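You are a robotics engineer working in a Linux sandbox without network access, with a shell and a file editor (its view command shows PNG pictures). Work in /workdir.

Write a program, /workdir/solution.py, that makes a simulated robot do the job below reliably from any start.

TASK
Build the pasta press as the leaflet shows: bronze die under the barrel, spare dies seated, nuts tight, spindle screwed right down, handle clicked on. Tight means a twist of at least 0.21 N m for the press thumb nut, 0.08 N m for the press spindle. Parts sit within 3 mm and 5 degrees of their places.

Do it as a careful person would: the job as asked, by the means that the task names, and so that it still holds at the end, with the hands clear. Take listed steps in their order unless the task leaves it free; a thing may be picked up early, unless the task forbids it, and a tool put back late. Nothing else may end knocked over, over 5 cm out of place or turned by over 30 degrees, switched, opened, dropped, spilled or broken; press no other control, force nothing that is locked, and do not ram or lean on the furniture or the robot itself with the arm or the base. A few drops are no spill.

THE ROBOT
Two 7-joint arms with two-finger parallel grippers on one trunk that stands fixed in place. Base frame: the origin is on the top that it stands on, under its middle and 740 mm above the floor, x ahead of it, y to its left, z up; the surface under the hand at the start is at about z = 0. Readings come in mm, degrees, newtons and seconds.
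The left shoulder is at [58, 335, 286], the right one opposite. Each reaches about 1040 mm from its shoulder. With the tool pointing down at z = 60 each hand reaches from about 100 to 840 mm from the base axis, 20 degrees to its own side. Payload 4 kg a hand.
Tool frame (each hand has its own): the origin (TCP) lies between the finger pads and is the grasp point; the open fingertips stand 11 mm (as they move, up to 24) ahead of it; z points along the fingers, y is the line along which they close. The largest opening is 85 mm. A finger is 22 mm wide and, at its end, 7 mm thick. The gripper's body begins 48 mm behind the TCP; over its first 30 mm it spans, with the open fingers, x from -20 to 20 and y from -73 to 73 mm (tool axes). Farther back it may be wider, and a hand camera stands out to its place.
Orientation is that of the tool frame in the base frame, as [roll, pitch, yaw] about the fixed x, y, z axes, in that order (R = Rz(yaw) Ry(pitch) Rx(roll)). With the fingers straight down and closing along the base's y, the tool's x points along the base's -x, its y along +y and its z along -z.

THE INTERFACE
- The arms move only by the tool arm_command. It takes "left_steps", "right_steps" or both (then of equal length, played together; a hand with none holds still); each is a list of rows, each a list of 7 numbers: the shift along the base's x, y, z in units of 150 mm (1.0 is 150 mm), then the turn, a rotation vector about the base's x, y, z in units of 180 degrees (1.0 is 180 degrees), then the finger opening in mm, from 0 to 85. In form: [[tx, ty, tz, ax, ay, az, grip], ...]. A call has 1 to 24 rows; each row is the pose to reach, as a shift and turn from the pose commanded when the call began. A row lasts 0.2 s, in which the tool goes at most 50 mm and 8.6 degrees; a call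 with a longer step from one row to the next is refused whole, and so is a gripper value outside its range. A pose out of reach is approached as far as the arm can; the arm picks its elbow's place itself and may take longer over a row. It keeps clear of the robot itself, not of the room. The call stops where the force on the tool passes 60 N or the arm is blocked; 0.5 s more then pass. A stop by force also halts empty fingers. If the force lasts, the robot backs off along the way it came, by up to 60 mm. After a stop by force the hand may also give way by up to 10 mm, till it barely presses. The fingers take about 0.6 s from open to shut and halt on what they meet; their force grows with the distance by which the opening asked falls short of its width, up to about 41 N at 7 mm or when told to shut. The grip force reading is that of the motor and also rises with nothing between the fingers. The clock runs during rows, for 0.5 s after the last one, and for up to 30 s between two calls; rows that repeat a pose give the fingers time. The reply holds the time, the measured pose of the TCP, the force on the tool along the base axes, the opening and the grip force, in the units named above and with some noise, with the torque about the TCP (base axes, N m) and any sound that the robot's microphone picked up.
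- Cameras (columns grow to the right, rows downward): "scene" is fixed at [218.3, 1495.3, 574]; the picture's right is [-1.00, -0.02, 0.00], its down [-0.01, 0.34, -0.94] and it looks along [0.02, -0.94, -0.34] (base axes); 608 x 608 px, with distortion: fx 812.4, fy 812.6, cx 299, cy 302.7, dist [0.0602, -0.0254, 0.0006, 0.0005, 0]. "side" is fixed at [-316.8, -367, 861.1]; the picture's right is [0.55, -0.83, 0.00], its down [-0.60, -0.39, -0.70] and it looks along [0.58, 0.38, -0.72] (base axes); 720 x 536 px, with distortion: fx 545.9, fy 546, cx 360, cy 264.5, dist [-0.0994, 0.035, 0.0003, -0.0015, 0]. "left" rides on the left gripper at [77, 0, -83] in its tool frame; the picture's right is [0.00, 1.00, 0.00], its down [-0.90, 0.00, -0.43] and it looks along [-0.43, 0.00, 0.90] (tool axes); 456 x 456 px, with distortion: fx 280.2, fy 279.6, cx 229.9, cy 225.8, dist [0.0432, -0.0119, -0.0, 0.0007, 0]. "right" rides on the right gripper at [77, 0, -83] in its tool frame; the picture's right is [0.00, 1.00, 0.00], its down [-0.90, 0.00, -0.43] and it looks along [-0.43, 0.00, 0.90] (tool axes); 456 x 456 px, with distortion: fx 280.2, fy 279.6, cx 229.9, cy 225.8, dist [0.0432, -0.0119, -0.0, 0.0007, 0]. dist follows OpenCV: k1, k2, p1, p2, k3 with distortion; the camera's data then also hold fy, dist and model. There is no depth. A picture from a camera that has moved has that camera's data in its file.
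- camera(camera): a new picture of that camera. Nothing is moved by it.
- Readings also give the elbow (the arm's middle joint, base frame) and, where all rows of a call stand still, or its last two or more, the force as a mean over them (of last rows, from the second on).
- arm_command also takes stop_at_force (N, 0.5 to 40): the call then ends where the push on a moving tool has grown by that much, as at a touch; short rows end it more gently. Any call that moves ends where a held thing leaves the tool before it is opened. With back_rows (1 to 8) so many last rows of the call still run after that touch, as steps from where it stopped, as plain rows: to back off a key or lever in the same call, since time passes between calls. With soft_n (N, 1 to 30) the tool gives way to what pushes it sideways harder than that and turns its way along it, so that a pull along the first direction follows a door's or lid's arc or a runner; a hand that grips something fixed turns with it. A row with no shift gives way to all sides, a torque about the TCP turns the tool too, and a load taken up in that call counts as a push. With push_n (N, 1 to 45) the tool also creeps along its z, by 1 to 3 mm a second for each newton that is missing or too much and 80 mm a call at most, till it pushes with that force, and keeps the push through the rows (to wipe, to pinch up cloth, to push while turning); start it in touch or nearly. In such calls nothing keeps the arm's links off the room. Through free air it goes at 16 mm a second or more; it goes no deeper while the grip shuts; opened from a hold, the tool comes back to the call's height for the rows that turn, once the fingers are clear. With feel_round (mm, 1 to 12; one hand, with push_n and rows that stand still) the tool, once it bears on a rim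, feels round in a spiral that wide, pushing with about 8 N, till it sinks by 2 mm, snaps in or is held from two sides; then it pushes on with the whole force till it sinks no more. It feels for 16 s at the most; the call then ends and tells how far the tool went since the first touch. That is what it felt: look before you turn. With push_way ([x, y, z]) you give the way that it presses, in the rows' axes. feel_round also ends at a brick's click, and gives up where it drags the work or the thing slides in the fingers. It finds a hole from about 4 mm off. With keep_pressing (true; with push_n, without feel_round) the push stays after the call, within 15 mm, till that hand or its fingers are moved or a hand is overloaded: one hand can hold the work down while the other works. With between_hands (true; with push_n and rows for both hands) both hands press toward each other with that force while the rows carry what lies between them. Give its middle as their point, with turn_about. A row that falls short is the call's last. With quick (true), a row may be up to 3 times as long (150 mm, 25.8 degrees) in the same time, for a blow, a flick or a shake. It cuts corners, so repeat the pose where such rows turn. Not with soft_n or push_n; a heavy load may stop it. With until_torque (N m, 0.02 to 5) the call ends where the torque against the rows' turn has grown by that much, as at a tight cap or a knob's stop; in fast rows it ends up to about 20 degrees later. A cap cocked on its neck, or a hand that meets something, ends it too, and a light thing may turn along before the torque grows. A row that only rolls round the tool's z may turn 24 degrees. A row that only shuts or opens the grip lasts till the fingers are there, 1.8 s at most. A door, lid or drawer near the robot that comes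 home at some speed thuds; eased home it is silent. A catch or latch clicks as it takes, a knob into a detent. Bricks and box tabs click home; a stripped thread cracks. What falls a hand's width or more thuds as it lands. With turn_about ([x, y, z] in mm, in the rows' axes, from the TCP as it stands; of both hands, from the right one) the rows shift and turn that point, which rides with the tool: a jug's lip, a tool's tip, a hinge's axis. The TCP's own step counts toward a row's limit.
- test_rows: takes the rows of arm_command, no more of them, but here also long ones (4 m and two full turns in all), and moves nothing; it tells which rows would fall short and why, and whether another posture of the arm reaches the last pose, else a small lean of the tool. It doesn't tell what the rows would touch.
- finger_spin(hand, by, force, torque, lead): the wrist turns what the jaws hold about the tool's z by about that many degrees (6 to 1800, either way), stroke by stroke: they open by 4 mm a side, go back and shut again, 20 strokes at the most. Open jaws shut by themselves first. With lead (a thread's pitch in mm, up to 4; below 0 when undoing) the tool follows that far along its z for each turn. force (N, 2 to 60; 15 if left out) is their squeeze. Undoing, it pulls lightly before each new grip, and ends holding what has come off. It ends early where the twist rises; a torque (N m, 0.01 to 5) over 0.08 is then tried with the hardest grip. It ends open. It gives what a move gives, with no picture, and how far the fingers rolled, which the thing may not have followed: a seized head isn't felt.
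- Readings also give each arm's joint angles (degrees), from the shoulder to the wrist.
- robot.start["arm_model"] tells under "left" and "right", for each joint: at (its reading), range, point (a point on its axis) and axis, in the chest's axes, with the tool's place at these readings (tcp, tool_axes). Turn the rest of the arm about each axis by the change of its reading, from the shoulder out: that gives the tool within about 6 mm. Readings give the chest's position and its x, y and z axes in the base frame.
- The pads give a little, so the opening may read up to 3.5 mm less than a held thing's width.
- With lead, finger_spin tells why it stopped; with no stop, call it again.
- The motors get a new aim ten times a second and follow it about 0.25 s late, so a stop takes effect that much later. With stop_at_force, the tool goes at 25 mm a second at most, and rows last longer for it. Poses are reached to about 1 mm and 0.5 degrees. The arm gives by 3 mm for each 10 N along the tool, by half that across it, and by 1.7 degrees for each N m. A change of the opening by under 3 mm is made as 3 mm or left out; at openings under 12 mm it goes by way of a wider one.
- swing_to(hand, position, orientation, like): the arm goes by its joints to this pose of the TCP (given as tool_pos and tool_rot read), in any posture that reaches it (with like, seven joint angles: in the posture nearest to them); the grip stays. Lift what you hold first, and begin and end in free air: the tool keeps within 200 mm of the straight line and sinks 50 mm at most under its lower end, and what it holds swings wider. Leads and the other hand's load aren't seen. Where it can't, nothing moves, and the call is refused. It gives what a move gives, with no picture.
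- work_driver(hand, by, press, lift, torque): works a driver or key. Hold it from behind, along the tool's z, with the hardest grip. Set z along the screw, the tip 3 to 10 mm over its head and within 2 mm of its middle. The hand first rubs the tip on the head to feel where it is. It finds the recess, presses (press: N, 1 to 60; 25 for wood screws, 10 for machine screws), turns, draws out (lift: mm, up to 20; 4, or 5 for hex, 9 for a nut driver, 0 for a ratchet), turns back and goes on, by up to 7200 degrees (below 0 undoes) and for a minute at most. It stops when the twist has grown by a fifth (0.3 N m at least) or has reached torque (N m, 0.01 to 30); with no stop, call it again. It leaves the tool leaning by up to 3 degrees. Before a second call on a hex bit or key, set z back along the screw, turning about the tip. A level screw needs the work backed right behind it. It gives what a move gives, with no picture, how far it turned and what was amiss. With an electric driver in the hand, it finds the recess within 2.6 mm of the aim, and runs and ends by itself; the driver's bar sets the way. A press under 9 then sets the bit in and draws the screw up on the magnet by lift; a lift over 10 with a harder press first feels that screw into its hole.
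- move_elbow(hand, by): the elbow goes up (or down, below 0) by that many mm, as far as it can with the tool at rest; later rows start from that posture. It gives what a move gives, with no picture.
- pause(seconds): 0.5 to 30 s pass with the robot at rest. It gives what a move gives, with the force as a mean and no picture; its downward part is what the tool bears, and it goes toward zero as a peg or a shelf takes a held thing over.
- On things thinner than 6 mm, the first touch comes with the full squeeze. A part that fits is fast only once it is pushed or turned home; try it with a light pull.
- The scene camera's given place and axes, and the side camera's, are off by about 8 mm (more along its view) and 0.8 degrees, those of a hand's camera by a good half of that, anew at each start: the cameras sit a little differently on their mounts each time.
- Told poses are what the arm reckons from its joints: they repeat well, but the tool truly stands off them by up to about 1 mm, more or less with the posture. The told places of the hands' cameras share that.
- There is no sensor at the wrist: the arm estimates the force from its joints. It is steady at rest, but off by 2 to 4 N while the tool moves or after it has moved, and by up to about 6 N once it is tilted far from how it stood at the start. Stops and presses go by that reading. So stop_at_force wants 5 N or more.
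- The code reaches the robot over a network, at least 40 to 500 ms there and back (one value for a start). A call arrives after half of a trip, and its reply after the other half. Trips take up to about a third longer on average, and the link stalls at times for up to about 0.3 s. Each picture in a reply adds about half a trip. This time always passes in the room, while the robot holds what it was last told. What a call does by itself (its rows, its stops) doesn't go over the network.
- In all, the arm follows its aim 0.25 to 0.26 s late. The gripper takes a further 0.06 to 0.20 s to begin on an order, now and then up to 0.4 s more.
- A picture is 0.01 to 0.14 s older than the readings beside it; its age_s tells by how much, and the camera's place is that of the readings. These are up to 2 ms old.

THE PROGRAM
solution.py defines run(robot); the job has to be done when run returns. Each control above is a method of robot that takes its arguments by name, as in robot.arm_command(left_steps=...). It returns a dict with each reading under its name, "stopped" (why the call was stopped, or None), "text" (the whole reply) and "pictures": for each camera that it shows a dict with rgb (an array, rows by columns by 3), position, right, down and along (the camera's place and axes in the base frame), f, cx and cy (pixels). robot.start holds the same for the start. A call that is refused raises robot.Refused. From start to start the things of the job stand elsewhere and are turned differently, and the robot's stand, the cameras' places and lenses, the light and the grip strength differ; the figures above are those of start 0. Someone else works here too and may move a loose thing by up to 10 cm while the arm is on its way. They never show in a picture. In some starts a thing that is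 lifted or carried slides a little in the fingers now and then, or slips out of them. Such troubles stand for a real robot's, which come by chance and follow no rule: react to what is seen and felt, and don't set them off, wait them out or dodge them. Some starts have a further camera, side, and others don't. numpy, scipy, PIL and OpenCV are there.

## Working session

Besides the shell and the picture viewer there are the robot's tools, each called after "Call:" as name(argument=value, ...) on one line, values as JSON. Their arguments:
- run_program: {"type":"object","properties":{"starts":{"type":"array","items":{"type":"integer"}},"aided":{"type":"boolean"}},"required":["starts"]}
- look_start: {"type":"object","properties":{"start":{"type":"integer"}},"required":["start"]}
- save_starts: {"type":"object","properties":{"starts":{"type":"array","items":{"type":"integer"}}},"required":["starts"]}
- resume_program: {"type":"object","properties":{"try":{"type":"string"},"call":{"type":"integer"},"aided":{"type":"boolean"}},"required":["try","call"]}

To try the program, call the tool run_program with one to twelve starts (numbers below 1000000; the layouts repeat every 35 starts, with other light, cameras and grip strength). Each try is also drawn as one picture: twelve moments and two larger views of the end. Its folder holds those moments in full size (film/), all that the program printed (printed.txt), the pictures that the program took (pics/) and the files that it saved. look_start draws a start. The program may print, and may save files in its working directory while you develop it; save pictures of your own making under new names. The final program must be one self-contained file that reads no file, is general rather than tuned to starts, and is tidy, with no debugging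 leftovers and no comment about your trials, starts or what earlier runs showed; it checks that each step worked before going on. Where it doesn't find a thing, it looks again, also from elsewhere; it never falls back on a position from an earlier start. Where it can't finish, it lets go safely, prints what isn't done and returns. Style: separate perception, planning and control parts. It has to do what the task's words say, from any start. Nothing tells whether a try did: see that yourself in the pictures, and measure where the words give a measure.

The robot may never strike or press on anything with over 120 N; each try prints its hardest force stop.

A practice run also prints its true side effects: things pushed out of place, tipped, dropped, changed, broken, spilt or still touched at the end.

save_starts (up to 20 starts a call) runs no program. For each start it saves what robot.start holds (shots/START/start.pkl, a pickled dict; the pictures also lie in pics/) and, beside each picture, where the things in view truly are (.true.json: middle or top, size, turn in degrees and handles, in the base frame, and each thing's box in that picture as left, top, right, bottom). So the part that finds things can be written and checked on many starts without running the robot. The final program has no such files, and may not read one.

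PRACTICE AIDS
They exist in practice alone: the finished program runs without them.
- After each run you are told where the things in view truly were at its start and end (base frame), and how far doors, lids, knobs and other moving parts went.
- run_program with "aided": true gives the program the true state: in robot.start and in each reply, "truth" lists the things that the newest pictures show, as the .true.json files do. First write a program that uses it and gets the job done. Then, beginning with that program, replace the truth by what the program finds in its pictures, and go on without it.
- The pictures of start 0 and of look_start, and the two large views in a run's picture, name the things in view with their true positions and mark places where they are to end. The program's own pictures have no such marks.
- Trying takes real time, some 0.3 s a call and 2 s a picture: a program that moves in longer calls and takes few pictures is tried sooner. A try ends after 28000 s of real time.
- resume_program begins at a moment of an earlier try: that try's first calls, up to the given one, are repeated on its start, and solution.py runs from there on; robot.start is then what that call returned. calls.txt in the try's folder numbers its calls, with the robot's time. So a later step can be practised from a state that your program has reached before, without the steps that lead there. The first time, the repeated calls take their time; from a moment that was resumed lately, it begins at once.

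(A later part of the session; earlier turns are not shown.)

```bash
cd /workdir && ls && ls src dev && wc -l src/* && cat src/40_scene.py
```

```text
dev
pics
runs
shots
solution.py
src
start0
view
dev:
anew.py
brief.sh
build.py
cal.pkl
cal0.pkl
cal0.py
core.py
dry.py
dry2.py
ed.py
fake.py
find_n.py
holds.py
hooks.py
insp.pkl
insp.py
keep
kin0.py
kin1.py
ks.txt
lay2.py
laymap.py
layouts.py
lib0.py
lint.py
logs.py
meas0.py
mosaic.py
ortho0.py
ov.py
pics.py
plan_all.py
raw1.py
raws.py
rect0.py
replay.py
run_a.py
run_draw.py
run_drop.py
run_flip.py
run_nut.py
run_s.py
run_survey.py
run_touch.py
scene0.pkl
scene10.pkl
scene2.pkl
scene24.pkl
scene3.pkl
scene4.pkl
scene5.pkl
scene6.pkl
scene7.pkl
sheet.py
surv.py
t1.py
t10.py
t11.py
t12.py
t13.py
t14.py
t15.py
t16.py
t17.py
t18.py
t19.py
t2.py
t20.py
t21.py
t22.py
t23.py
t24.py
t25.py
t26.py
t27.py
t28.py
t29.py
t3.py
t30.py
t31.py
t32.py
t4.py
t5.py
t6.py
t7.py
t8.py
t9.py

src:
10_geometry.py
20_models.py
30_camera.py
40_scene.py
50_planning.py
55_transfer.py
60_control.py
65_crew.py
70_scout.py
80_builder.py
90_run.py
   265 src/10_geometry.py
   174 src/20_models.py
   254 src/30_camera.py
   526 src/40_scene.py
   274 src/50_planning.py
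   326 src/55_transfer.py
   180 src/60_control.py
    95 src/65_crew.py
    85 src/70_scout.py
   453 src/80_builder.py
     9 src/90_run.py
  2641 total


# ======================================================================================
# Perception: the table and what stands on it
# ======================================================================================

CELL = 2.0      # of the plans that are drawn from the pictures


def level_grid(xs, ys, z):
    return np.stack(np.meshgrid(xs, ys, [float(z)], indexing="ij"), axis=-1)[:, :, 0]


def table_edges(views):
    """Where the wooden top ends on the right and on the far side."""
    xs, ys = np.arange(150.0, 950.0, 5.0), np.arange(-1100.0, 400.0, 5.0)
    grid = level_grid(xs, ys, 0)
    seen, wood = np.zeros((2,) + grid.shape[:2])
    for view in views:
        pixels = view.project(grid)
        shown = view.colours(pixels, view.open_at(0)) > 0.9
        seen += shown
        wood += shown & (view.share("pale", pixels) < 0.5)
    near = xs < 700
    right = ys[wood[near].sum(axis=0) > np.maximum(0.5 * seen[near].sum(axis=0), 3)].min()
    inside = ys > right
    far = xs[wood[:, inside].sum(axis=1) > np.maximum(0.2 * seen[:, inside].sum(axis=1), 3)].max()
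    return right, far


class Face:
    """A level patch of one look that a part turns upward: a ring, or a bar along x."""

    def __init__(self, look, level, ring_=None, bar=None, backed=False):
        self.look, self.level, self.ring, self.bar, self.backed = look, level, ring_, bar, backed

    def kernel(self, yaw):
        """Weights that compare the patch with its surroundings in a plan."""
        size = int((max(self.ring or self.bar) * 1.3 + 12) / CELL)
        steps = np.arange(-size, size + 1) * CELL
        x, y, _ = np.moveaxis(carry(turn(-Z * yaw), level_grid(steps, steps, 0)), -1, 0)
        if self.ring:
            out = np.maximum(np.hypot(x, y) - self.ring[1],
                             self.ring[0] - np.hypot(x, y) if self.ring[0] else -99)
        else:
            out = np.maximum(np.abs(x) - self.bar[0], np.abs(y) - self.bar[1])
        inside = ramp(out, 0.5, -1.5) * (out > -14)
        around = ramp(out, 0.5, 2.5) * (out < 7) * (x < self.bar[0] if self.backed else 1)
        return (inside / inside.sum() - around / around.sum()).astype(np.float32)


class Rest:
    """One way in which a part can rest: its pose at the origin and the faces that it shows."""

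    def __init__(self, pose, *faces, turns=None, outline=None):
        self.pose, self.faces, self.outline = pose, faces, outline
        self.turns = turns or (180 if faces[0].bar else 1)

    def settle(self, part, views, known, reach=3):
        """Fit a part that rests in this way; returns how well its edges agree."""
        freedom = ON_LEVEL_TURNING if self.faces[0].bar else ON_LEVEL
        if self.outline:
            fit({part: freedom}, views, known, (2 * reach, reach), look=self.outline)
        if abs(self.pose[2, 2]) < 0.5:
            fit({part: freedom}, views, known, (1.5 * reach, reach))
        return agreement(fit({part: freedom}, views, known, (reach, 2, 1.5)))


def gap_to(part, others):
    return min(other.distance(part.points).min() for other in others)


def prop_up(part, views, known, quality):
    """Fit a part in every way, as it may lie on another; that is kept if it agrees much better."""
    level = part.pose
    if gap_to(part, known) < 15:
        fit({part: EVERY_WAY}, views, known, (6, 4, 3))
        propped = agreement(fit({part: EVERY_WAY}, views, known, (3, 2, 1.5)))
        if propped > quality + 0.08 and part.points[:, 2].min() > -2 and gap_to(part, known) < 4:
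            return propped
    part.pose = level
    return quality


def supported(part, known):
    """Whether a loose part rests on the table or on something known."""
    bottom, usual = (carry(pose, part.shape.hull)[:, 2].min() for pose in (part.pose, part.rest.pose))
    return abs(bottom - usual) < 2.5 or (bottom > -2 and gap_to(part, known) < 4)


def lying(kind, low_end, high_end):
    """The pose of a round part on its side, its ends' middles at these heights."""
    length = SHAPES[kind].high[2]
    rise = np.degrees(np.arcsin((high_end - low_end) / length))
    return shift(z=(low_end + high_end) / 2) @ turn(Y * (90 - rise)) @ shift(z=-length / 2)


def upended(kind):
    return shift(z=SHAPES[kind].high[2]) @ turn(X * 180)


def on_edge(kind, level, tilt=0.0):
    """The pose of a long part that is tipped on its side, with its z = `level` over the origin."""
    pose = turn(Y * tilt) @ turn(X * 90) @ shift(z=-level)
    return raised(pose, -carry(pose, SHAPES[kind].points)[:, 2].min())


STANDING = np.eye(4)
DIES = ("white die", "red die", "bronze die")
RESTS = {
    "leaflet": [Rest(shift(-5), Face("pale", 4, bar=(5, 210), backed=True))],
    "base": [Rest(STANDING, Face("green", SLAB - 2, bar=(102, 69)), turns=360)],
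    "die plate": [Rest(STANDING, Face("green", 12, bar=(88, 28)))],
    "bridge": [Rest(STANDING, Face("green", 12, bar=(88, 18)), Face("brass", 22, (8, 15)))],
    "dish": [Rest(STANDING, Face("pale", 16, bar=(53, 28)), outline="pale")],
    "handle": [Rest(STANDING, Face("brown", 25, bar=(76, 8)))],
    "red die": [Rest(STANDING, Face("red", 15, (0, 20)))],
    "long column": [Rest(shift(z=foot), Face("brass", foot + 100, (4, 8.5))) for foot in (0, RACK_TOP)]
    + [Rest(lying("long column", 8, 8), Face("brass", 11, bar=(50, 7)))],
    "bronze die": [Rest(STANDING, Face("brass", 15, (0, 20)))],
    "piston": [Rest(STANDING, Face("white", 75, (0, 9)), Face("white", 15, (0, 18))),
               Rest(lying("piston", 19.9, 8.9), Face("white", 20, bar=(37, 9)), turns=360)],
    "barrel": [Rest(STANDING, Face("steel", 64, (18.5, 23.5))),
               Rest(lying("barrel", 27.5, 23), Face("steel", 42, bar=(32, 15)), turns=360)],
    "white die": [Rest(STANDING, Face("white", 15, (0, 20)))],
    "spindle": [Rest(lying("spindle", *ends), Face("steel", 18, bar=(48, 6.5)), turns=360)
                for ends in ((7, 17), (18, 13.5))]
    + [Rest(shift(z=4), Face("steel", 88, (0, 14)), Face("steel", 100, (0, 6)))],
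    "short column": [Rest(shift(z=foot), Face("steel", foot + 62, (4.5, 10))) for foot in (0, RACK_TOP)]
    + [Rest(lying("short column", 10, 10), Face("steel", 16, bar=(31, 7)))],
    "nut": [Rest(STANDING, Face("black", 15, (0, 14)))],
}
LOOKS = {kind: ways[0].faces[0].look for kind, ways in RESTS.items()}
# Further ways in which a part may rest after a fall.
OVERTURNED = {
    **{kind: [Rest(lying(kind, 20, 20), Face(LOOKS[kind], 33, bar=(9, 17)))] for kind in DIES},
    "die plate": [Rest(upended("die plate"), Face("green", 12, bar=(88, 28))),
                  Rest(on_edge("die plate", 6), Face("green", 50, bar=(88, 7)), turns=360)],
    "bridge": [Rest(upended("bridge"), Face("green", 22, bar=(88, 18))),
               Rest(on_edge("bridge", 6), Face("green", 32, bar=(88, 7)), turns=360)],
    "dish": [Rest(upended("dish"), Face("pale", 16, bar=(53, 28)), outline="pale"),
             Rest(on_edge("dish", 12), Face("pale", 48, bar=(53, 13)), turns=360, outline="pale"),
             Rest(STANDING, Face("grey", 20, bar=(53, 28)), outline="grey")],
    "handle": [Rest(shift(z=0.5) @ upended("handle"), Face("brown", 14, bar=(76, 8)))]
    + [Rest(on_edge("handle", 21.5, tilt), Face("brown", 18, bar=(76, 8)), turns=360) for tilt in (-4, 4)],
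    "barrel": [Rest(upended("barrel"), Face("steel", 64, (20, 27)))],
    "nut": [Rest(upended("nut"), Face("black", 10, (0, 14))),
            Rest(lying("nut", 14, 14), Face("black", 22, bar=(8, 12)), turns=360)],
}
COUNTS = {"long column": 2, "short column": 2, "nut": 2}


def rests(kind):
    return RESTS[kind] + OVERTURNED.get(kind, [])


class Plan:
    """A stretch of the table seen from above, drawn from several views.

    Parts are sought that rest at the height of its `floor`, also overturned if they have `fallen`.
    """

    def __init__(self, views, xs, ys, floor=0.0, fallen=False):
        self.views, self.xs, self.ys = views, np.arange(*xs, CELL), np.arange(*ys, CELL)
        self.floor, self.fallen = floor, fallen

    def layer(self, look, level, known):
        """How much each cell has a look at that level, by the views that show it."""
        grid, total, count = level_grid(self.xs, self.ys, level), 0.0, 0.5
        for view in self.views:
            pixels = view.project(grid)
            shown = view.colours(pixels, view.open_at(level, known))
            total, count = total + shown * view.share(look, pixels), count + shown
        return total / count

    def places(self, kind, rest, known):
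        """Parts that may rest in this way beside the known ones, the likeliest places first."""
        layers = [self.layer(face.look, self.floor + face.level, known) for face in rest.faces]
        best, yaws = np.zeros((2,) + layers[0].shape)
        length = max(rest.faces[0].bar or (100,))
        for yaw in np.arange(0, min(rest.turns, 180), max(2.0, 360 / length)) - 90:
            score = np.mean([cv2.filter2D(layer, -1, face.kernel(yaw), borderType=cv2.BORDER_CONSTANT)
                             for layer, face in zip(layers, rest.faces)], axis=0)
            yaws[score > best] = yaw
            best = np.maximum(best, score)
        peaks = np.argwhere((best == ndimage.maximum_filter(best, 11)) & (best > 0.12))
        for i, j in sorted(peaks, key=lambda peak: -best[tuple(peak)]):
            for flip in range(0, rest.turns, 180):
                part = Part(kind, planar(self.xs[i], self.ys[j], self.floor, yaws[i, j] + flip) @ rest.pose)
                part.rest, part.score = rest, best[i, j]
                if not any(overlap(part, other, 3.5 + 5 * self.fallen) for other in known):
                    yield part

    def candidates(self, kind, known, count=3):
        """Parts of a kind, fitted to the views, the likeliest first."""
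        found = []
        for rest in rests(kind) if self.fallen else RESTS[kind]:
            for part in itertools.islice(self.places(kind, rest, known), count * max(1, rest.turns // 180)):
                views = [view for view in self.views if view.inside(view.project(part.middle), -20)]
                quality = rest.settle(part, views, known)
                if len(views) > 2 and (self.fallen or abs(rest.pose[2, 2]) < 0.5):
                    quality = prop_up(part, views, known, quality)
                part.score *= quality
                part.quality = quality  # dev
                found.append(part)
        return sorted(found, key=lambda part: -part.score)


def presence(part, views, others):
    """How much of a part's surface has its colour in the views; None if little of it is in view."""
    look = "grey" if LOOKS[part.kind] in ("white", "steel", "black", "pale") else LOOKS[part.kind]
    points, others = part.points, [other for other in others if other is not part]
    points = points + 1.5 * unit(part.middle - points)
    shares = [view.share(look, view.project(shown)) for view in views
              for shown in [points[view.shows(points, others)]] if len(shown) > 0.4 * len(points)]
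    return float(np.concatenate(shares).mean()) if shares else None


def believable(part, views, others):
    return supported(part, others) and (presence(part, views, others) or 0) > 0.2


def evidence(part, views, others):
    """How much better than by chance a part's contour lies on edges, weighted by how likely its pose is."""
    contours = fit({part: 0 * ON_LEVEL}, views, others, (1.5,))
    weight = believable(part, views, others) * (0.85 if part.pose[2, 2] < -0.9 else 1.0)
    return weight * np.sqrt(sum(map(len, contours))) * max(agreement(contours) - 0.2, 0)


def polish(part, views, others):
    """Fit a loose part from poses round its own, also turned over, while that makes it agree better."""
    best, most = part.pose, evidence(part, views, others)
    for _ in range(3):
        start, least, middle = best, most, carry(best, part.shape.middle)
        yaws = (0, -10, 10) if part.rest.turns > 1 else (0,)
        turns = [Z * yaw for yaw in yaws] + [180 * start[:3, 0], 180 * start[:3, 1]]
        poses = [turned_about(start, vector, middle) for vector in turns]
        poses += [moved(start, length * way) for length in (4, 10) for way in (X, -X, Y, -Y)]
        for pose in poses:
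            part.pose = pose
            prop_up(part, views, others, part.rest.settle(part, views, others))
            found = evidence(part, views, others)
            if found > most:
                best, most = part.pose, found
        if most <= 1.1 * least:
            break
    part.pose = best


def overlap(one, other, depth=3.5):
    if np.linalg.norm(one.middle - other.middle) > one.shape.radius + other.shape.radius or \
            "rack" in (one.kind, other.kind):
        return False
    return min(one.distance(other.points).min(), other.distance(one.points).min()) < -depth


def rack_under(columns, views, known):
    """The rack, if two long columns stand on its pegs."""
    near, far = sorted((column.pose[:3, 3] for column in columns), key=lambda foot: -foot[1])
    if min(near[2], far[2]) < 5 or abs(np.linalg.norm(far - near) - 55) > 8:
        return None
    rack = Part("rack", planar(*(near + far)[:2] / 2, 0, heading(far - near)))
    fit({rack: ON_LEVEL_TURNING * [0.1, 0.1, 0, 0, 0, 0.3]}, views, known, (4, 3, 2))
    return rack


def fit_press(press, views, others):
    """Fit the press from a rough pose; returns how well its edges agree."""
    fit({press: ON_LEVEL_TURNING}, views, others, (14, 8), look="green")
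    return agreement(fit({press: ON_LEVEL_TURNING}, views, others, (5, 3, 2, 1.5)))


NUDGE = np.array([0.1, 0.1, 0, 0, 0, 0.04])     # tempers a fit where little change is likely
GREEN_KINDS = ("base", "die plate", "bridge")
OTHER_KINDS = ("dish", "handle", "red die", "long column", "bronze die", "piston", "barrel",
               "white die", "spindle", "short column", "nut")
LOOSE_KINDS = GREEN_KINDS[1:] + OTHER_KINDS
FLOORS = (0.0, 14.0)    # the table, and the tops of the flat things on it
LIKELY = 0.07       # the least score of a part that is believed


class Scene:
    """What is known of the room."""

    def __init__(self):
        self.right_wall = self.far_wall = None
        self.parts = []
        self.mistaken = []      # kinds and places that a closer look did not bear out
        self.unknown = []       # bodies that stand for what has not been seen yet

    @property
    def bodies(self):
        return self.parts + self.unknown

    def all(self, kind):
        return [part for part in self.parts if part.kind == kind]

    def one(self, kind):
        return next(iter(self.all(kind)), None)

    def loose(self, kind):
        return [part for part in self.all(kind) if not part.fitted]

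    def fitted(self, step):
        return next((part for part in self.parts if part.step is step), None)

    def lacks(self, kinds):
        return [kind for kind in kinds if len(self.all(kind)) < COUNTS.get(kind, 1)]

    def find_walls(self, views):
        right, self.far_wall = table_edges(views)
        self.right_wall = right - WINDOW_FRAME

    @property
    def extent(self):
        return (-60, self.far_wall - 15), (self.right_wall + 35, self.right_wall + 1215)

    def table(self, views):
        return Plan(views, *self.extent)

    def find_large(self, views):
        """The leaflet and the green parts, which show even to cameras that are not calibrated."""
        plan = self.table(views)
        for kind in self.lacks(("leaflet",) + GREEN_KINDS):
            part = next(plan.places(kind, RESTS[kind][0], self.parts), None)
            if part and part.score > 0.25:
                self.parts.append(part)

    def calibrate(self, views):
        """Correct the cameras' mounts by the green parts, which they saw from several sides."""
        mounts = list({view.mount: None for view in views})
        green = {part: ON_LEVEL_TURNING for part in self.parts if part.kind in GREEN_KINDS}
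        fit(green, views, self.parts, (16, 12, 8, 5), mounts, "green")
        fit(green, views, self.parts, (5, 4, 3), mounts)
        base, poses = self.one("base"), {}
        for flip in (0, 180):
            base.pose = base.pose @ turn(Z * flip)
            quality = agreement(fit({base: ON_LEVEL_TURNING}, views, self.parts, (2,)))
            poses[quality] = base.pose
        base.pose = poses[max(poses)]
        fit(green, views, self.parts, (4, 3, 2, 2, 1.5, 1.5), mounts)
        fit({part: ON_LEVEL_TURNING for part in self.all("leaflet")}, views, self.parts, (8, 5, 3))

    def adopt(self, candidates, least, depth=3.5):
        """Believe in the first of the candidates that are lacking, score enough and have room."""
        for part in candidates:
            if part.score > least and self.lacks([part.kind]) and \
                    not any(overlap(part, other, depth) for other in self.parts):
                self.parts.append(part)

    def find_small(self, plan):
        for kind in self.lacks(LOOSE_KINDS):
            self.adopt(plan.candidates(kind, self.parts, 2 + COUNTS.get(kind, 1)), LIKELY)
            if kind == "long column" and len(self.all(kind)) == 2 and not self.one("rack"):
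                self.parts += filter(None, [rack_under(self.all(kind), plan.views, self.parts)])

    def fallen(self, kind, views, xs, ys, count):
        """Parts that may have fallen within a stretch of the table, the likeliest first."""
        parts = [part for floor in FLOORS
                 for part in Plan(views, xs, ys, floor, True).candidates(kind, self.parts, count)
                 if believable(part, views, self.parts)]
        for part in parts:
            for other, middle in self.mistaken:
                part.score *= 0.3 if other == kind and np.linalg.norm(part.middle - middle) < 40 else 1
        return sorted(parts, key=lambda part: -part.score)

    def find_anew(self, part, views):
        """Decide by close views how a part rests; whether it is there."""
        self.parts.remove(part)
        middle = part.middle
        options = [part] + self.fallen(part.kind, views, *(middle[:2, None] + [-150, 150]), 2)[:2]
        for option in options:
            polish(option, views, self.parts)
        best = max(options, key=lambda option: evidence(option, views, self.parts))
        print("    anew", [(rests(p.kind).index(p.rest), round(float(p.points[:, 2].min())), round(float(evidence(p, views, self.parts)), 1)) for p in options], best.middle.round(), DEV.error(best))  # dev
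        there = evidence(best, views, self.parts) > 2.9
        if there:
            self.parts.append(best)
        else:
            self.mistaken.append((part.kind, middle))
        return there

    def confirm(self, part, views):
        """Follow a loose part; whether it is still there, or None if the views don't show it."""
        if presence(part, views, self.parts) is None:
            return None
        before = part.pose  # dev
        quality = part.rest.settle(part, views, self.parts, 5)
        share = presence(part, views, self.parts) or 0.0
        if len(views) == 1 or quality < 0.35: print("    confirm", part.kind, round(quality, 2), round(share, 2), np.round(part.pose[:3, 3] - before[:3, 3], 1), DEV.error(part))  # dev
        return quality > 0.25 and share > 0.08

    def find_in_place(self, step, views):
        """Look for a part that was lost on its way to its place: it may have dropped there."""
        part = Part(step.kind, raised(self.one("base").pose @ step.place, step.proud))
        if self.follow_fitted(part, views) > 0.35 and (presence(part, views, self.parts) or 0) > 0.15:
            part.rest = RESTS[step.kind][0]
            part.step = step if step.entry > 12 else None
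            self.parts.append(part)

    def forget_missing(self, views):
        """Follow the press, and forget the loose parts that are no longer where they were."""
        if self.follow_press(views) is False:
            self.find_press(views)
        for kind in LOOSE_KINDS:
            for part in self.loose(kind):
                known, share = part.pose, presence(part, views, self.parts)
                if self.confirm(part, views) is False:
                    part.pose = known
                    if share < 0.65:
                        self.parts.remove(part)

    def find_lacking(self, views, least, step):
        """Seek the parts that are lacking; returns those that seem to lie loose."""
        before = list(self.parts)
        if self.lacks([step.kind]) and not self.fitted(step):
            self.find_in_place(step, views)
        for kind in self.lacks(LOOSE_KINDS):
            self.adopt(self.fallen(kind, views, *self.extent, 3), least, 8.0)
        print("    found", [(p.kind, p.middle.round(), round(float(p.score), 2), DEV.error(p)) for p in self.parts if p not in before and not p.fitted], "lacks", self.lacks(LOOSE_KINDS))  # dev
        return [part for part in self.parts if part not in before and not part.fitted]

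    @property
    def press(self):
        """The base and all that is fitted to it."""
        return self.all("base") + [part for part in self.parts if part.fitted]

    def move_press(self, pose):
        change = pose @ inverse(self.one("base").pose)
        print("    press", np.round(pose[:2, 3] - self.one("base").pose[:2, 3], 1), round(yaw_of(change), 2), end=" ")  # dev
        for part in self.press:
            part.pose = change @ part.pose
        print(DEV.error(self.one("base")))  # dev

    def follow_press(self, views):
        """Follow the press, which may have slid; whether it is there, or None if it is hidden."""
        press, others = merged(self.press), [part for part in self.parts if part not in self.press]
        known = press.pose
        contours = fit({press: ON_LEVEL_TURNING * NUDGE}, views, others, (5, 3, 2, 1.5))
        quality, pose = agreement(contours), press.pose
        print("    q", round(quality, 2), sum(map(len, contours)), end="")  # dev
        if sum(map(len, contours)) < 40:
            print()  # dev
            return None
        if quality < 0.45:
            press.pose = known
            wider = fit_press(press, views, others)
            print(" wider", round(wider, 2), end="")  # dev
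            if wider > quality + 0.1:
                quality, pose = wider, press.pose
        if quality > 0.25:
            self.move_press(pose)
        return quality > 0.25

    def find_press(self, views):
        """Find the press after it has been moved."""
        press, others = merged(self.press), [part for part in self.parts if part not in self.press]
        fixed = [part for part in others if part.kind not in LOOSE_KINDS]
        poses = {}
        for base in itertools.islice(self.table(views).places("base", RESTS["base"][0], fixed), 6):
            press.pose = base.pose
            quality = fit_press(press, views, others)
            poses[quality] = press.pose
        if poses and max(poses) > 0.4:
            self.move_press(poses[max(poses)])

    def follow_fitted(self, part, views):
        """Follow a part within the play that it has in its place; returns how well its edges agree."""
        before = part.pose  # dev
        freedom = ON_LEVEL_TURNING if part.kind in BARS else ON_LEVEL
        contours = fit({part: freedom * NUDGE * 2}, views, self.parts, (4, 3, 2, 1.5))
        print("    fitted", part.kind, round(agreement(contours), 2), sum(map(len, contours)), np.round(part.pose[:2, 3] - before[:2, 3], 1), round(yaw_of(part.pose @ inverse(before)), 2), DEV.error(part), presence(part, views, self.parts))  # dev
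        return agreement(contours)


class Hold:
    """How a part sits between the fingers (`pose`, in the tool's frame), by the hand's camera.

    The first view is taken while the part still rests, so it shows how a free fit errs.
    """

    def __init__(self, part, tool, view, others):
        self.part = part
        closing = tool[:3, 1]
        level = np.array([[*unit(np.cross(closing, Z)), 0, 0, 0], [*closing / 2, 0, 0, 0], [0, 0, 0, *Z / 2]])
        before = part.pose  # dev
        fit({part: level}, [view], others, (5, 3, 2, 2))
        self.pose = inverse(tool) @ part.pose
        self.quality, seen = self.fit_from(self.pose, tool, view, others)
        self.error = inverse(self.pose) @ seen
        print("    hold", round(self.quality, 2), np.round((part.pose[:3, 3] - before[:3, 3]) @ tool[:3, :3], 1), "bias", np.round(seen[:3, 3] - self.pose[:3, 3], 1), np.round(turn_of(seen @ inverse(self.pose)), 1), DEV.error(part))  # dev

    def fit_from(self, pose, tool, view, others):
        body = Body(self.part.shape, tool @ pose)
        along, closing, ahead = tool[:3, :3].T
        rows = np.array([[*along * 1.5, 0, 0, 0], [*closing / 2, 0, 0, 0], [*ahead * 1.5, 0, 0, 0],
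                         [0, 0, 0, *closing * 2], [0, 0, 0, *body.pose[:3, 2] / 2]])
        others = [other for other in others if other is not self.part]
        for reaches in ((8, 5, 3), (3, 2, 2)):
            contours = fit({body: rows}, [view], others, reaches)
        return agreement(contours), inverse(tool) @ body.pose

    def follow(self, tool, view, others):
        """Follow the part, which may have slid or tipped; whether it can be made out."""
        expected = self.pose @ self.error
        quality, seen = self.fit_from(expected, tool, view, others)
        print("    held", round(quality, 2), end="")  # dev
        if quality < 0.8 * self.quality:
            least, slides = quality + 0.03, itertools.product(range(-30, 25, 6), (0, -6, 6), (0, -8, 8))
        else:
            least, slides = quality + 0.08, itertools.product(range(-30, 0, 4), [0], [0])
        for up, along, tip in slides:
            other = self.fit_from(shift(along) @ turn(Y * tip) @ expected @ shift(z=up), tool, view, others)
            merit = other[0] - distance(other[1], expected) / 400
            if merit > least:
                least, (quality, seen) = merit, other
                print(" search", round(quality, 2), end="")  # dev
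        print(" of", round(self.quality, 2), np.round(seen[:3, 3] - expected[:3, 3], 1), np.round(turn_of(seen @ inverse(expected)), 1), end=" ")  # dev
        if quality < 0.55 * self.quality:
            return False
        if not alike(seen, expected, 1.2, 1.8):
            print("SLID", end=" ")  # dev
            self.pose = seen @ inverse(self.error)
        self.part.pose = tool @ self.pose
        print(DEV.error(self.part))  # dev
        return True
```

```bash
cd /workdir && cat src/80_builder.py
```

```text
# ======================================================================================
# Control: building the press
# ======================================================================================

def descent(total, *marks, pace=5.0):
    """Depths for the rows of a way down; they are short around the marks."""
    depths = [0.0]
    while len(depths) < 2 or depths[-1] < total - 1e-6:
        near = min([abs(mark - depths[-1] - 1.5) for mark in marks] + [99])
        depths.append(min(total, depths[-1] + np.clip((near - 3) / 2, 1, pace)))
    return depths[1:]


class Carrier:
    """Takes parts from the table and puts them on the press."""

    def __init__(self, crew):
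        self.crew, self.scene = crew, crew.scene

    def plan(self, kind, grips, onward):
        """The best arm, loose part, grip and reach to take a part from which `onward` has a reach."""
        best = None
        for arm, part in itertools.product(self.crew.arms, self.scene.loose(kind)):
            reacher = self.crew.reacher(arm, part)
            for grip in sorted(grips, key=lambda grip: grip.cost):
                bonus = (arm in self.crew.working) * 1.5 - grip.cost
                if best and best[0] > 34 + bonus:
                    break
                pick = reacher.to_part(grip, part.pose)
                place = pick and onward(reacher, grip, part)
                if place and (not best or pick.merit + place.merit + bonus > best[0]):
                    best = pick.merit + place.merit + bonus, arm, part, grip, pick
        if best: print("  plan", best[1].name, round(best[0], 1), "cost", round(best[3].cost, 1), np.round(best[4].posture))  # dev
        return best and best[1:]

    def to_place(self, step):
        return lambda reacher, grip, _: reacher.to_place(grip, step, self.scene.one("base"))

    def to_other_hand(self, reacher, grip, part):
        """If the other hand can take a part over from a grip, the reach that would put it back."""
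        return counter_grips(part.kind, inverse(grip.pose), grip.width) and reacher.to_part(grip, part.pose)

    def to_free_spot(self, reacher, grip, part, above=0.0):
        spots = free_spots(self.scene, part, reacher.kinematics.shoulder)
        return next(filter(None, (reacher.to_part(grip, raised(spot, above)) for spot in spots)), None)

    def come_over(self, arm, part, grip, reach):
        """Bring the hand over a loose part; returns the tool's pose at it, by a last look."""
        arm.grasp = grip
        arm.grip(grip.opening)
        self.crew.hover(arm, reach)
        expected = part.pose
        view = self.crew.look(arm)
        if not self.scene.confirm(part, [view]):
            DEV.draw(view, [part])  # dev
            self.scene.parts.remove(part)
            raise Trouble(f"the {part.kind} is not where it was")
        DEV.draw(view, [part])  # dev
        tool = part.pose @ inverse(expected) @ reach.tool
        arm.move(raised(tool, PICK_RISE))
        return tool

    def pick(self, arm, part, grip, reach):
        arm.source = reach, part.pose
        tool = self.come_over(arm, part, grip, reach)
        if arm.lower(descent(PICK_RISE - 8)):
            raise Trouble(f"the hand met something over the {part.kind}")
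        arm.settle(raised(tool, 6))
        if arm.lower(descent(6, 6)):
            raise Trouble(f"the hand met something beside the {part.kind}")
        arm.grip(0)
        if not arm.holding:
            print("    gap", arm.gap)  # dev
            raise Trouble(f"the fingers missed the {part.kind}")
        view = self.crew.look(arm)
        offset = (inverse(arm.pose) @ tool)[:3, 3] * [1, 0, 1]
        part.pose = arm.pose @ shift(*offset) @ inverse(grip.pose)
        arm.hold = Hold(part, arm.pose, view, self.scene.parts)
        DEV.draw(view, [part])  # dev
        self.crew.withdraw(arm)

    def release(self, arm):
        arm.hold = None
        arm.grip(arm.grasp.opening)

    def set_on_table(self, arm):
        """Lower the held part onto a free spot of the table; False if there is none.

        Where it bears too early, something is in the way, unless a second spot feels just the same.
        """
        part, grip, spare, levels = arm.part, arm.grasp.holding(arm.hold.pose), 5.0, []
        while reach := self.to_free_spot(self.crew.reacher(arm, part), grip, part, spare):
            self.crew.hover(arm, reach)
            arm.lower(descent(PICK_RISE + spare + OVERTRAVEL, PICK_RISE + spare))
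            level = arm.pose[2, 3] - reach.tool[2, 3]
            if level < spare or any(abs(level - other) < 3 for other in levels):
                part.pose, part.rest = raised(reach.tool @ arm.hold.pose, -spare), laid_rest(part.kind)
                return True
            levels.append(level)
            self.crew.withdraw(arm)
            self.scene.unknown.append(Body(part.shape, reach.tool @ arm.hold.pose))
        return False

    def put_down(self, arm):
        """Leave the held part on a free spot of the table, or else put it back where it was."""
        if not self.set_on_table(arm):
            if not arm.source:
                raise Trouble(f"there is no free spot for the {arm.part.kind}")
            reach, arm.part.pose = arm.source
            self.crew.hover(arm, reach)
            arm.lower(descent(PICK_RISE + OVERTRAVEL, PICK_RISE))
        self.release(arm)
        self.crew.withdraw(arm)

    def let_go(self, arm):
        """Lower the held part straight down till it meets something, and leave it there."""
        height = max(Body(arm.part.shape, arm.pose @ arm.hold.pose).points[:, 2].min(), 0)
        arm.reach = Reach(raised(arm.aim, -1), raised(arm.aim, max(PICK_RISE - height, 0)), arm.joints)
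        arm.lower(descent(height + OVERTRAVEL, height))
        self.release(arm)
        self.crew.withdraw(arm)

    def look_at_hold(self, arm):
        view = self.crew.look(arm)
        if not arm.hold.follow(arm.pose, view, self.scene.parts):
            DEV.draw(view, [arm.part])  # dev
            raise Trouble(f"the {arm.part.kind} can't be made out between the fingers")
        return view

    def hand_over(self, giver):
        """Let the other hand take the held part, the right way up; returns that hand's arm."""
        crew, taker, hold = self.crew, self.crew.other(giver), giver.hold
        counters = counter_grips(hold.part.kind, hold.pose, giver.gap)
        poses = meeting_poses(crew.router(giver), crew.router(taker), [tool for _, tool in counters])
        if not (poses and crew.travel(giver, poses, room=MARGIN)):
            raise Trouble(f"the hands can't meet with the {hold.part.kind}")
        self.look_at_hold(giver)
        for grip, tool in counter_grips(hold.part.kind, hold.pose, giver.gap):
            reach = crew.reacher(taker, hold.part).along_tool(giver.pose @ tool)
            if reach:
                break
        else:
            raise Trouble(f"the other hand can't get at the {hold.part.kind}")
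        print("    meet", giver.pose[:3, 3].round(), giver.joints.round(), reach.posture.round())  # dev
        taker.grasp = grip
        taker.grip(grip.opening)
        crew.hover(taker, reach)
        taker.settle(moved(reach.tool, 35 * reach.back))
        crew.look(taker)  # dev
        met = taker.lower(descent(35, pace=3), reach.back)
        print("    taker", met, np.round((inverse(reach.tool) @ taker.pose)[:3, 3], 1))  # dev
        if met:
            raise Trouble(f"the other hand met something beside the {hold.part.kind}")
        taker.grip(0)
        if not taker.holding:
            raise Trouble(f"the other hand missed the {hold.part.kind}")
        hold.pose, taker.hold, taker.reach = inverse(taker.pose) @ hold.part.pose, hold, None
        taker.source = None
        giver.reach = Reach(giver.aim, giver.aim @ shift(z=-PICK_RISE), giver.joints)
        self.release(giver)
        crew.withdraw(giver)
        crew.look(taker)  # dev
        return taker

    def draw_out(self, kind):
        """Draw a part out of a tight spot, with the fingertips on its top."""
        arms = sorted(self.crew.arms, key=lambda arm: arm not in self.crew.working)
        for part, arm in itertools.product(self.scene.loose(kind), arms):
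            reacher = self.crew.reacher(arm, part)
            spots = free_spots(self.scene, part, arm.kinematics.shoulder)
            reach = spots and reacher.to_top(part)
            offset = reacher.way_out(part, reach, spots[0][:3, 3]) if reach else None
            if offset is not None:
                print("    draw", arm.name, offset.round())  # dev
                tool = self.come_over(arm, part, SHUT, reach)
                arm.lower(descent(PICK_RISE + tool[2, 3] - fingertip(0) - 4, PICK_RISE))
                arm.push(10, rows=4)
                arm.move(moved(arm.aim, offset), step=3, push_n=10, push_way=[0, 0, -1])
                part.pose = moved(part.pose, offset)
                return self.crew.withdraw(arm)
        return None

    def make_takeable(self, kind):
        """Shift, stand up or turn over a part that can't be taken to its place as it lies."""
        if plan := self.plan(kind, GRIPS[kind] + SHIFTING_GRIPS[kind], self.to_free_spot):
            self.pick(*plan)
            self.put_down(plan[0])
        elif plan := self.plan(kind, TURNING_GRIPS[kind], self.to_other_hand):
            self.pick(*plan)
            self.put_down(self.hand_over(plan[0]))
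        else:
            self.draw_out(kind)
            raise Trouble(f"no hand could take the {kind} as it lay")

    def fetch(self, step):
        """Take the part for a step; returns the arm that holds it."""
        for _ in range(4):
            if plan := self.plan(step.kind, GRIPS[step.kind], self.to_place(step)):
                self.pick(*plan)
                return plan[0]
            if not self.crew.make_room(self.scene.loose(step.kind) + self.scene.all("base")):
                self.make_takeable(step.kind)
        raise Trouble(f"no hand can take the {step.kind} to its place")

    def hover(self, arm, step):
        """Hold the part over its place; returns the reach, and a view from there."""
        scene, part = self.scene, arm.part
        for _ in range(3):
            reach = self.crew.reacher(arm, part).to_place(arm.grasp, step, scene.one("base"))
            if not reach:
                raise Trouble(f"the {part.kind} can't be taken to its place")
            self.crew.hover(arm, reach)
            view = self.look_at_hold(arm)
            if alike(arm.hold.pose, inverse(arm.grasp.pose), 6, 4):
                return reach, view
            DEV.draw(view, [part])  # dev
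            arm.grasp = arm.grasp.holding(arm.hold.pose)
            self.crew.withdraw(arm)
        raise Trouble(f"the {part.kind} keeps sliding in the fingers")

    def approach(self, arm, step):
        """Bring the held part just over its entry; returns its place."""
        scene, base = self.scene, self.scene.one("base")
        reach, view = self.hover(arm, step)
        twin = inverse(raised(base.pose @ step.place, step.slide)) @ reach.tool @ inverse(arm.grasp.pose)
        if scene.follow_press([view]) is False:
            DEV.draw(view, scene.press + [arm.part])  # dev
            raise Trouble("the press is not where it was")
        place = base.pose @ step.place @ twin
        if step.mate != "base":
            mate = scene.one(step.mate)
            scene.follow_fitted(mate, [view])
            place[:2, 3] = mate.pose[:2, 3]
        DEV.draw(view, scene.press + [arm.part])  # dev
        over = raised(place @ inverse(arm.hold.pose), step.entry + 4)
        arm.move(raised(over, SLIDE), step=15)
        if arm.lower(descent(SLIDE)):
            over[2, 3] = arm.pose[2, 3] + 4
        arm.settle(over)
        return place

    def insert(self, arm, step, tool):
        """Lower the held part, feeling round where it bears; whether it got to where it belongs."""
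        goal, last = tool[2, 3] + step.slide + step.proud, np.inf
        while True:
            above = arm.pose[2, 3] - goal
            entry = arm.pose[2, 3] - tool[2, 3] - step.entry
            met = arm.lower(descent(above + OVERTRAVEL * (step.slide == 0), entry, above))
            above = arm.pose[2, 3] - goal
            print("    insert", met, "above", round(above, 1), np.round(arm.pose[:2, 3] - tool[:2, 3], 1), arm.reading("ft_force"))  # dev
            if above < 2.2:
                return met or step.slide > 0
            if above > last - 1.0:
                return above < min(5, (step.entry - step.proud) / 2)
            last = above
            arm.push(10, rows=2, feel_round=4)
            print("    feel", round(arm.pose[2, 3] - goal, 1), np.round(arm.pose[:2, 3] - tool[:2, 3], 1))  # dev

    def place(self, arm, step):
        scene, part = self.scene, arm.part
        for _ in range(2):
            place = self.approach(arm, step)
            if self.insert(arm, step, place @ inverse(arm.hold.pose)):
                break
            self.crew.look(arm)  # dev
            self.crew.withdraw(arm)
        else:
            raise Trouble(f"the {step.kind} doesn't go in")
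        self.release(arm)
        part.pose, part.step = raised(place, step.proud), step
        arm.move(raised(arm.aim, min(55, arm.reach.top[2, 3] - arm.aim[2, 3])), step=15)
        view = self.crew.look(arm)
        scene.follow_press([view])
        scene.follow_fitted(part, [view])
        DEV.draw(view, scene.press)  # dev
        self.crew.withdraw(arm)
        share = presence(part, [view], scene.parts)
        if share is not None and share < 0.08:
            scene.parts.remove(part)
            raise Trouble(f"the {step.kind} is not seen in its place")


STROKES = (170, 120, 80, 50)
FEELER = 16.0       # the opening at which the fingertips bear on a part's top beside its pin or rod


class Fastener:
    """Screws or pushes home the parts that stand proud of their places."""

    def __init__(self, crew):
        self.crew, self.scene = crew, crew.scene

    def hover(self, part, grip, strokes):
        """Bring a hand over a part; returns its arm, the stroke, and the tool's pose at home."""
        crew, base = self.crew, self.scene.one("base")
        for stroke in strokes:
            reaches = {arm: crew.reacher(arm, part).to_place(grip, part.step, base, stroke)
                       for arm in crew.arms}
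            able = [arm for arm in crew.arms if reaches[arm]]
            if able:
                break
        else:
            raise Trouble(f"no hand has room to fasten the {part.kind}")
        arm = max(able, key=lambda arm: reaches[arm].merit + 3 * (arm in crew.working))
        print("  fasten", arm.name, stroke, round(reaches[arm].merit, 1), np.round(reaches[arm].posture))  # dev
        arm.grasp = grip
        arm.grip(max(grip.opening, 50))
        crew.hover(arm, reaches[arm])
        view = crew.look(arm)
        if self.scene.follow_press([view]) is False:
            raise Trouble("the press is not where it was")
        self.scene.follow_fitted(part, [view])
        DEV.draw(view, self.scene.press)  # dev
        arm.grip(grip.opening)
        tool = reaches[arm].tool.copy()
        tool[:2, 3] = part.pose[:2, 3]
        return arm, stroke, tool

    def feel(self, arm, part, tool, opening):
        """Set the fingertips on a part's top; returns how far it stands above its place."""
        place = (self.scene.one("base").pose @ part.step.place)[2, 3]
        level = place + part.step.fastening.top + fingertip(opening)
        above = part.step.proud + 5
        arm.move(raised(arm.aim, level + above - arm.aim[2, 3]), step=15)
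        arm.grip(opening)
        arm.settle(raised(tool, level + above - tool[2, 3]), within=0.6)
        if not arm.lower(descent(above + OVERTRAVEL, above - part.pose[2, 3] + place, pace=2)):
            raise Trouble(f"the {part.kind} is not felt in its place")
        height = arm.pose[2, 3] - level
        print("    feel top", round(height, 1))  # dev
        part.pose = raised(part.pose, place + height - part.pose[2, 3])
        return height

    def run_down(self, arm, tool, height, stroke, fastening):
        """Screw stroke by stroke; whether the torque was reached."""
        rolled = 0.0
        for _ in range(int((height / fastening.pitch + 1.5) * 360 / stroke) + 1):
            arm.roll(-rolled)
            arm.settle(raised(tool, max(height, 0)), within=0.8)
            rolled, tight = arm.spin(stroke, fastening)
            height -= fastening.pitch * rolled / 360
            rolled = wrap(yaw_of(tool) - yaw_of(arm.pose) - 90) + 90
            if tight:
                print("    tight at", round(height, 1), "t", self.crew.link.readings["time_s"])  # dev
                break
        arm.roll(-rolled)
        return tight

    def screw(self, part):
        grip, fastening = GRIPS[part.kind][0], part.step.fastening
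        arm, stroke, tool = self.hover(part, grip, STROKES)
        height = self.feel(arm, part, tool, FEELER)
        for _ in range(3):
            arm.move(raised(arm.aim, 4))
            arm.grip(grip.opening)
            if arm.lower(descent(arm.aim[2, 3] - tool[2, 3] - max(height, 0))):
                raise Trouble(f"the hand met something beside the {part.kind}")
            tight = self.run_down(arm, tool, height, stroke, fastening)
            height = self.feel(arm, part, tool, FEELER)
            if tight and height < 1.5:
                return self.crew.withdraw(arm)
        raise Trouble(f"the {part.kind} doesn't go home")

    def click(self, part, snaps):
        """Push a part till more than so many snaps have been heard."""
        arm, _, tool = self.hover(part, SHUT, (0,))
        self.feel(arm, part, tool, 0)
        for force in (30, 45):
            if self.crew.link.snaps <= snaps:
                arm.push(force)
                print("    push", force, self.crew.link.snaps - snaps, np.round(arm.pose[:3, 3] - tool[:3, 3], 1), arm.reading("ft_force"))  # dev
        height = self.feel(arm, part, tool, 0)
        self.crew.withdraw(arm)
        if self.crew.link.snaps <= snaps or height > 2.0:
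            raise Trouble(f"the {part.kind} doesn't click on")


class Builder:
    """Works through the leaflet's steps, and sets things right where one goes wrong."""

    def __init__(self, robot):
        self.scene = Scene()
        self.crew = Crew(robot, self.scene)
        self.scout, self.carrier, self.fastener = Scout(self.crew), Carrier(self.crew), Fastener(self.crew)
        self.done = []

    def work(self, step, snaps):
        if not self.scene.fitted(step):
            self.carrier.place(self.carrier.fetch(step), step)
        if step.fastening and step.fastening.pitch:
            self.fastener.screw(self.scene.fitted(step))
        elif step.fastening:
            self.fastener.click(self.scene.fitted(step), snaps)

    def free_hand(self, arm):
        """Put down what a hand still holds, forget what it has lost, and take it up into the clear."""
        if arm.hold and arm.holding:
            self.crew.withdraw(arm)
            self.carrier.put_down(arm)
        elif arm.grasp:
            if arm.hold:
                self.scene.parts.remove(arm.part)
            self.carrier.release(arm)
            self.crew.withdraw(arm)

    def recover(self, step):
        """Free the hands after a trouble and look at what has become of the things round them."""
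        arms = sorted(self.crew.working, key=lambda arm: bool(arm.hold))
        spot = arms[-1].pose[:3, 3]
        print("   recover", arms[-1].name, spot, arms[-1].gap, "t", self.crew.link.readings["time_s"], "call", DEV.calls)  # dev
        for arm in arms:
            self.free_hand(arm)
        self.scout.look_again(arms[-1], spot, step)

    def persist(self, step):
        print("STEP", step.kind, self.crew.link.readings["time_s"], "call", DEV.calls)  # dev
        snaps, self.scene.mistaken = self.crew.link.snaps, []
        for attempt in range(10):
            try:
                if attempt:
                    self.recover(step)
                return self.work(step, snaps)
            except Trouble as trouble:
                print(f"{step.kind}: {trouble}")
        raise Trouble(f"the {step.kind} could not be fitted")

    def build(self):
        self.scout.survey()
        for step in STEPS:
            DEV.save(self, STEPS.index(step))  # dev
            self.persist(step)
            self.done.append(step)

    def put_away(self, arm):
        try:
            self.free_hand(arm)
        except Trouble:
            if arm.hold and arm.holding:
                self.carrier.let_go(arm)
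        self.crew.rest(arm)

    def finish(self):
        """Let go, take the hands clear, and tell what isn't done."""
        for arm in sorted(self.crew.working, key=lambda arm: bool(arm.hold)):
            try:
                if arm in self.crew.working:
                    self.put_away(arm)
            except Trouble as trouble:
                print(f"The {arm.name} hand is not put away: {trouble}")
        left = [step.kind for step in STEPS if step not in self.done]
        print("Not done: " + ", ".join(left) if left else "The pasta press is built.")
```

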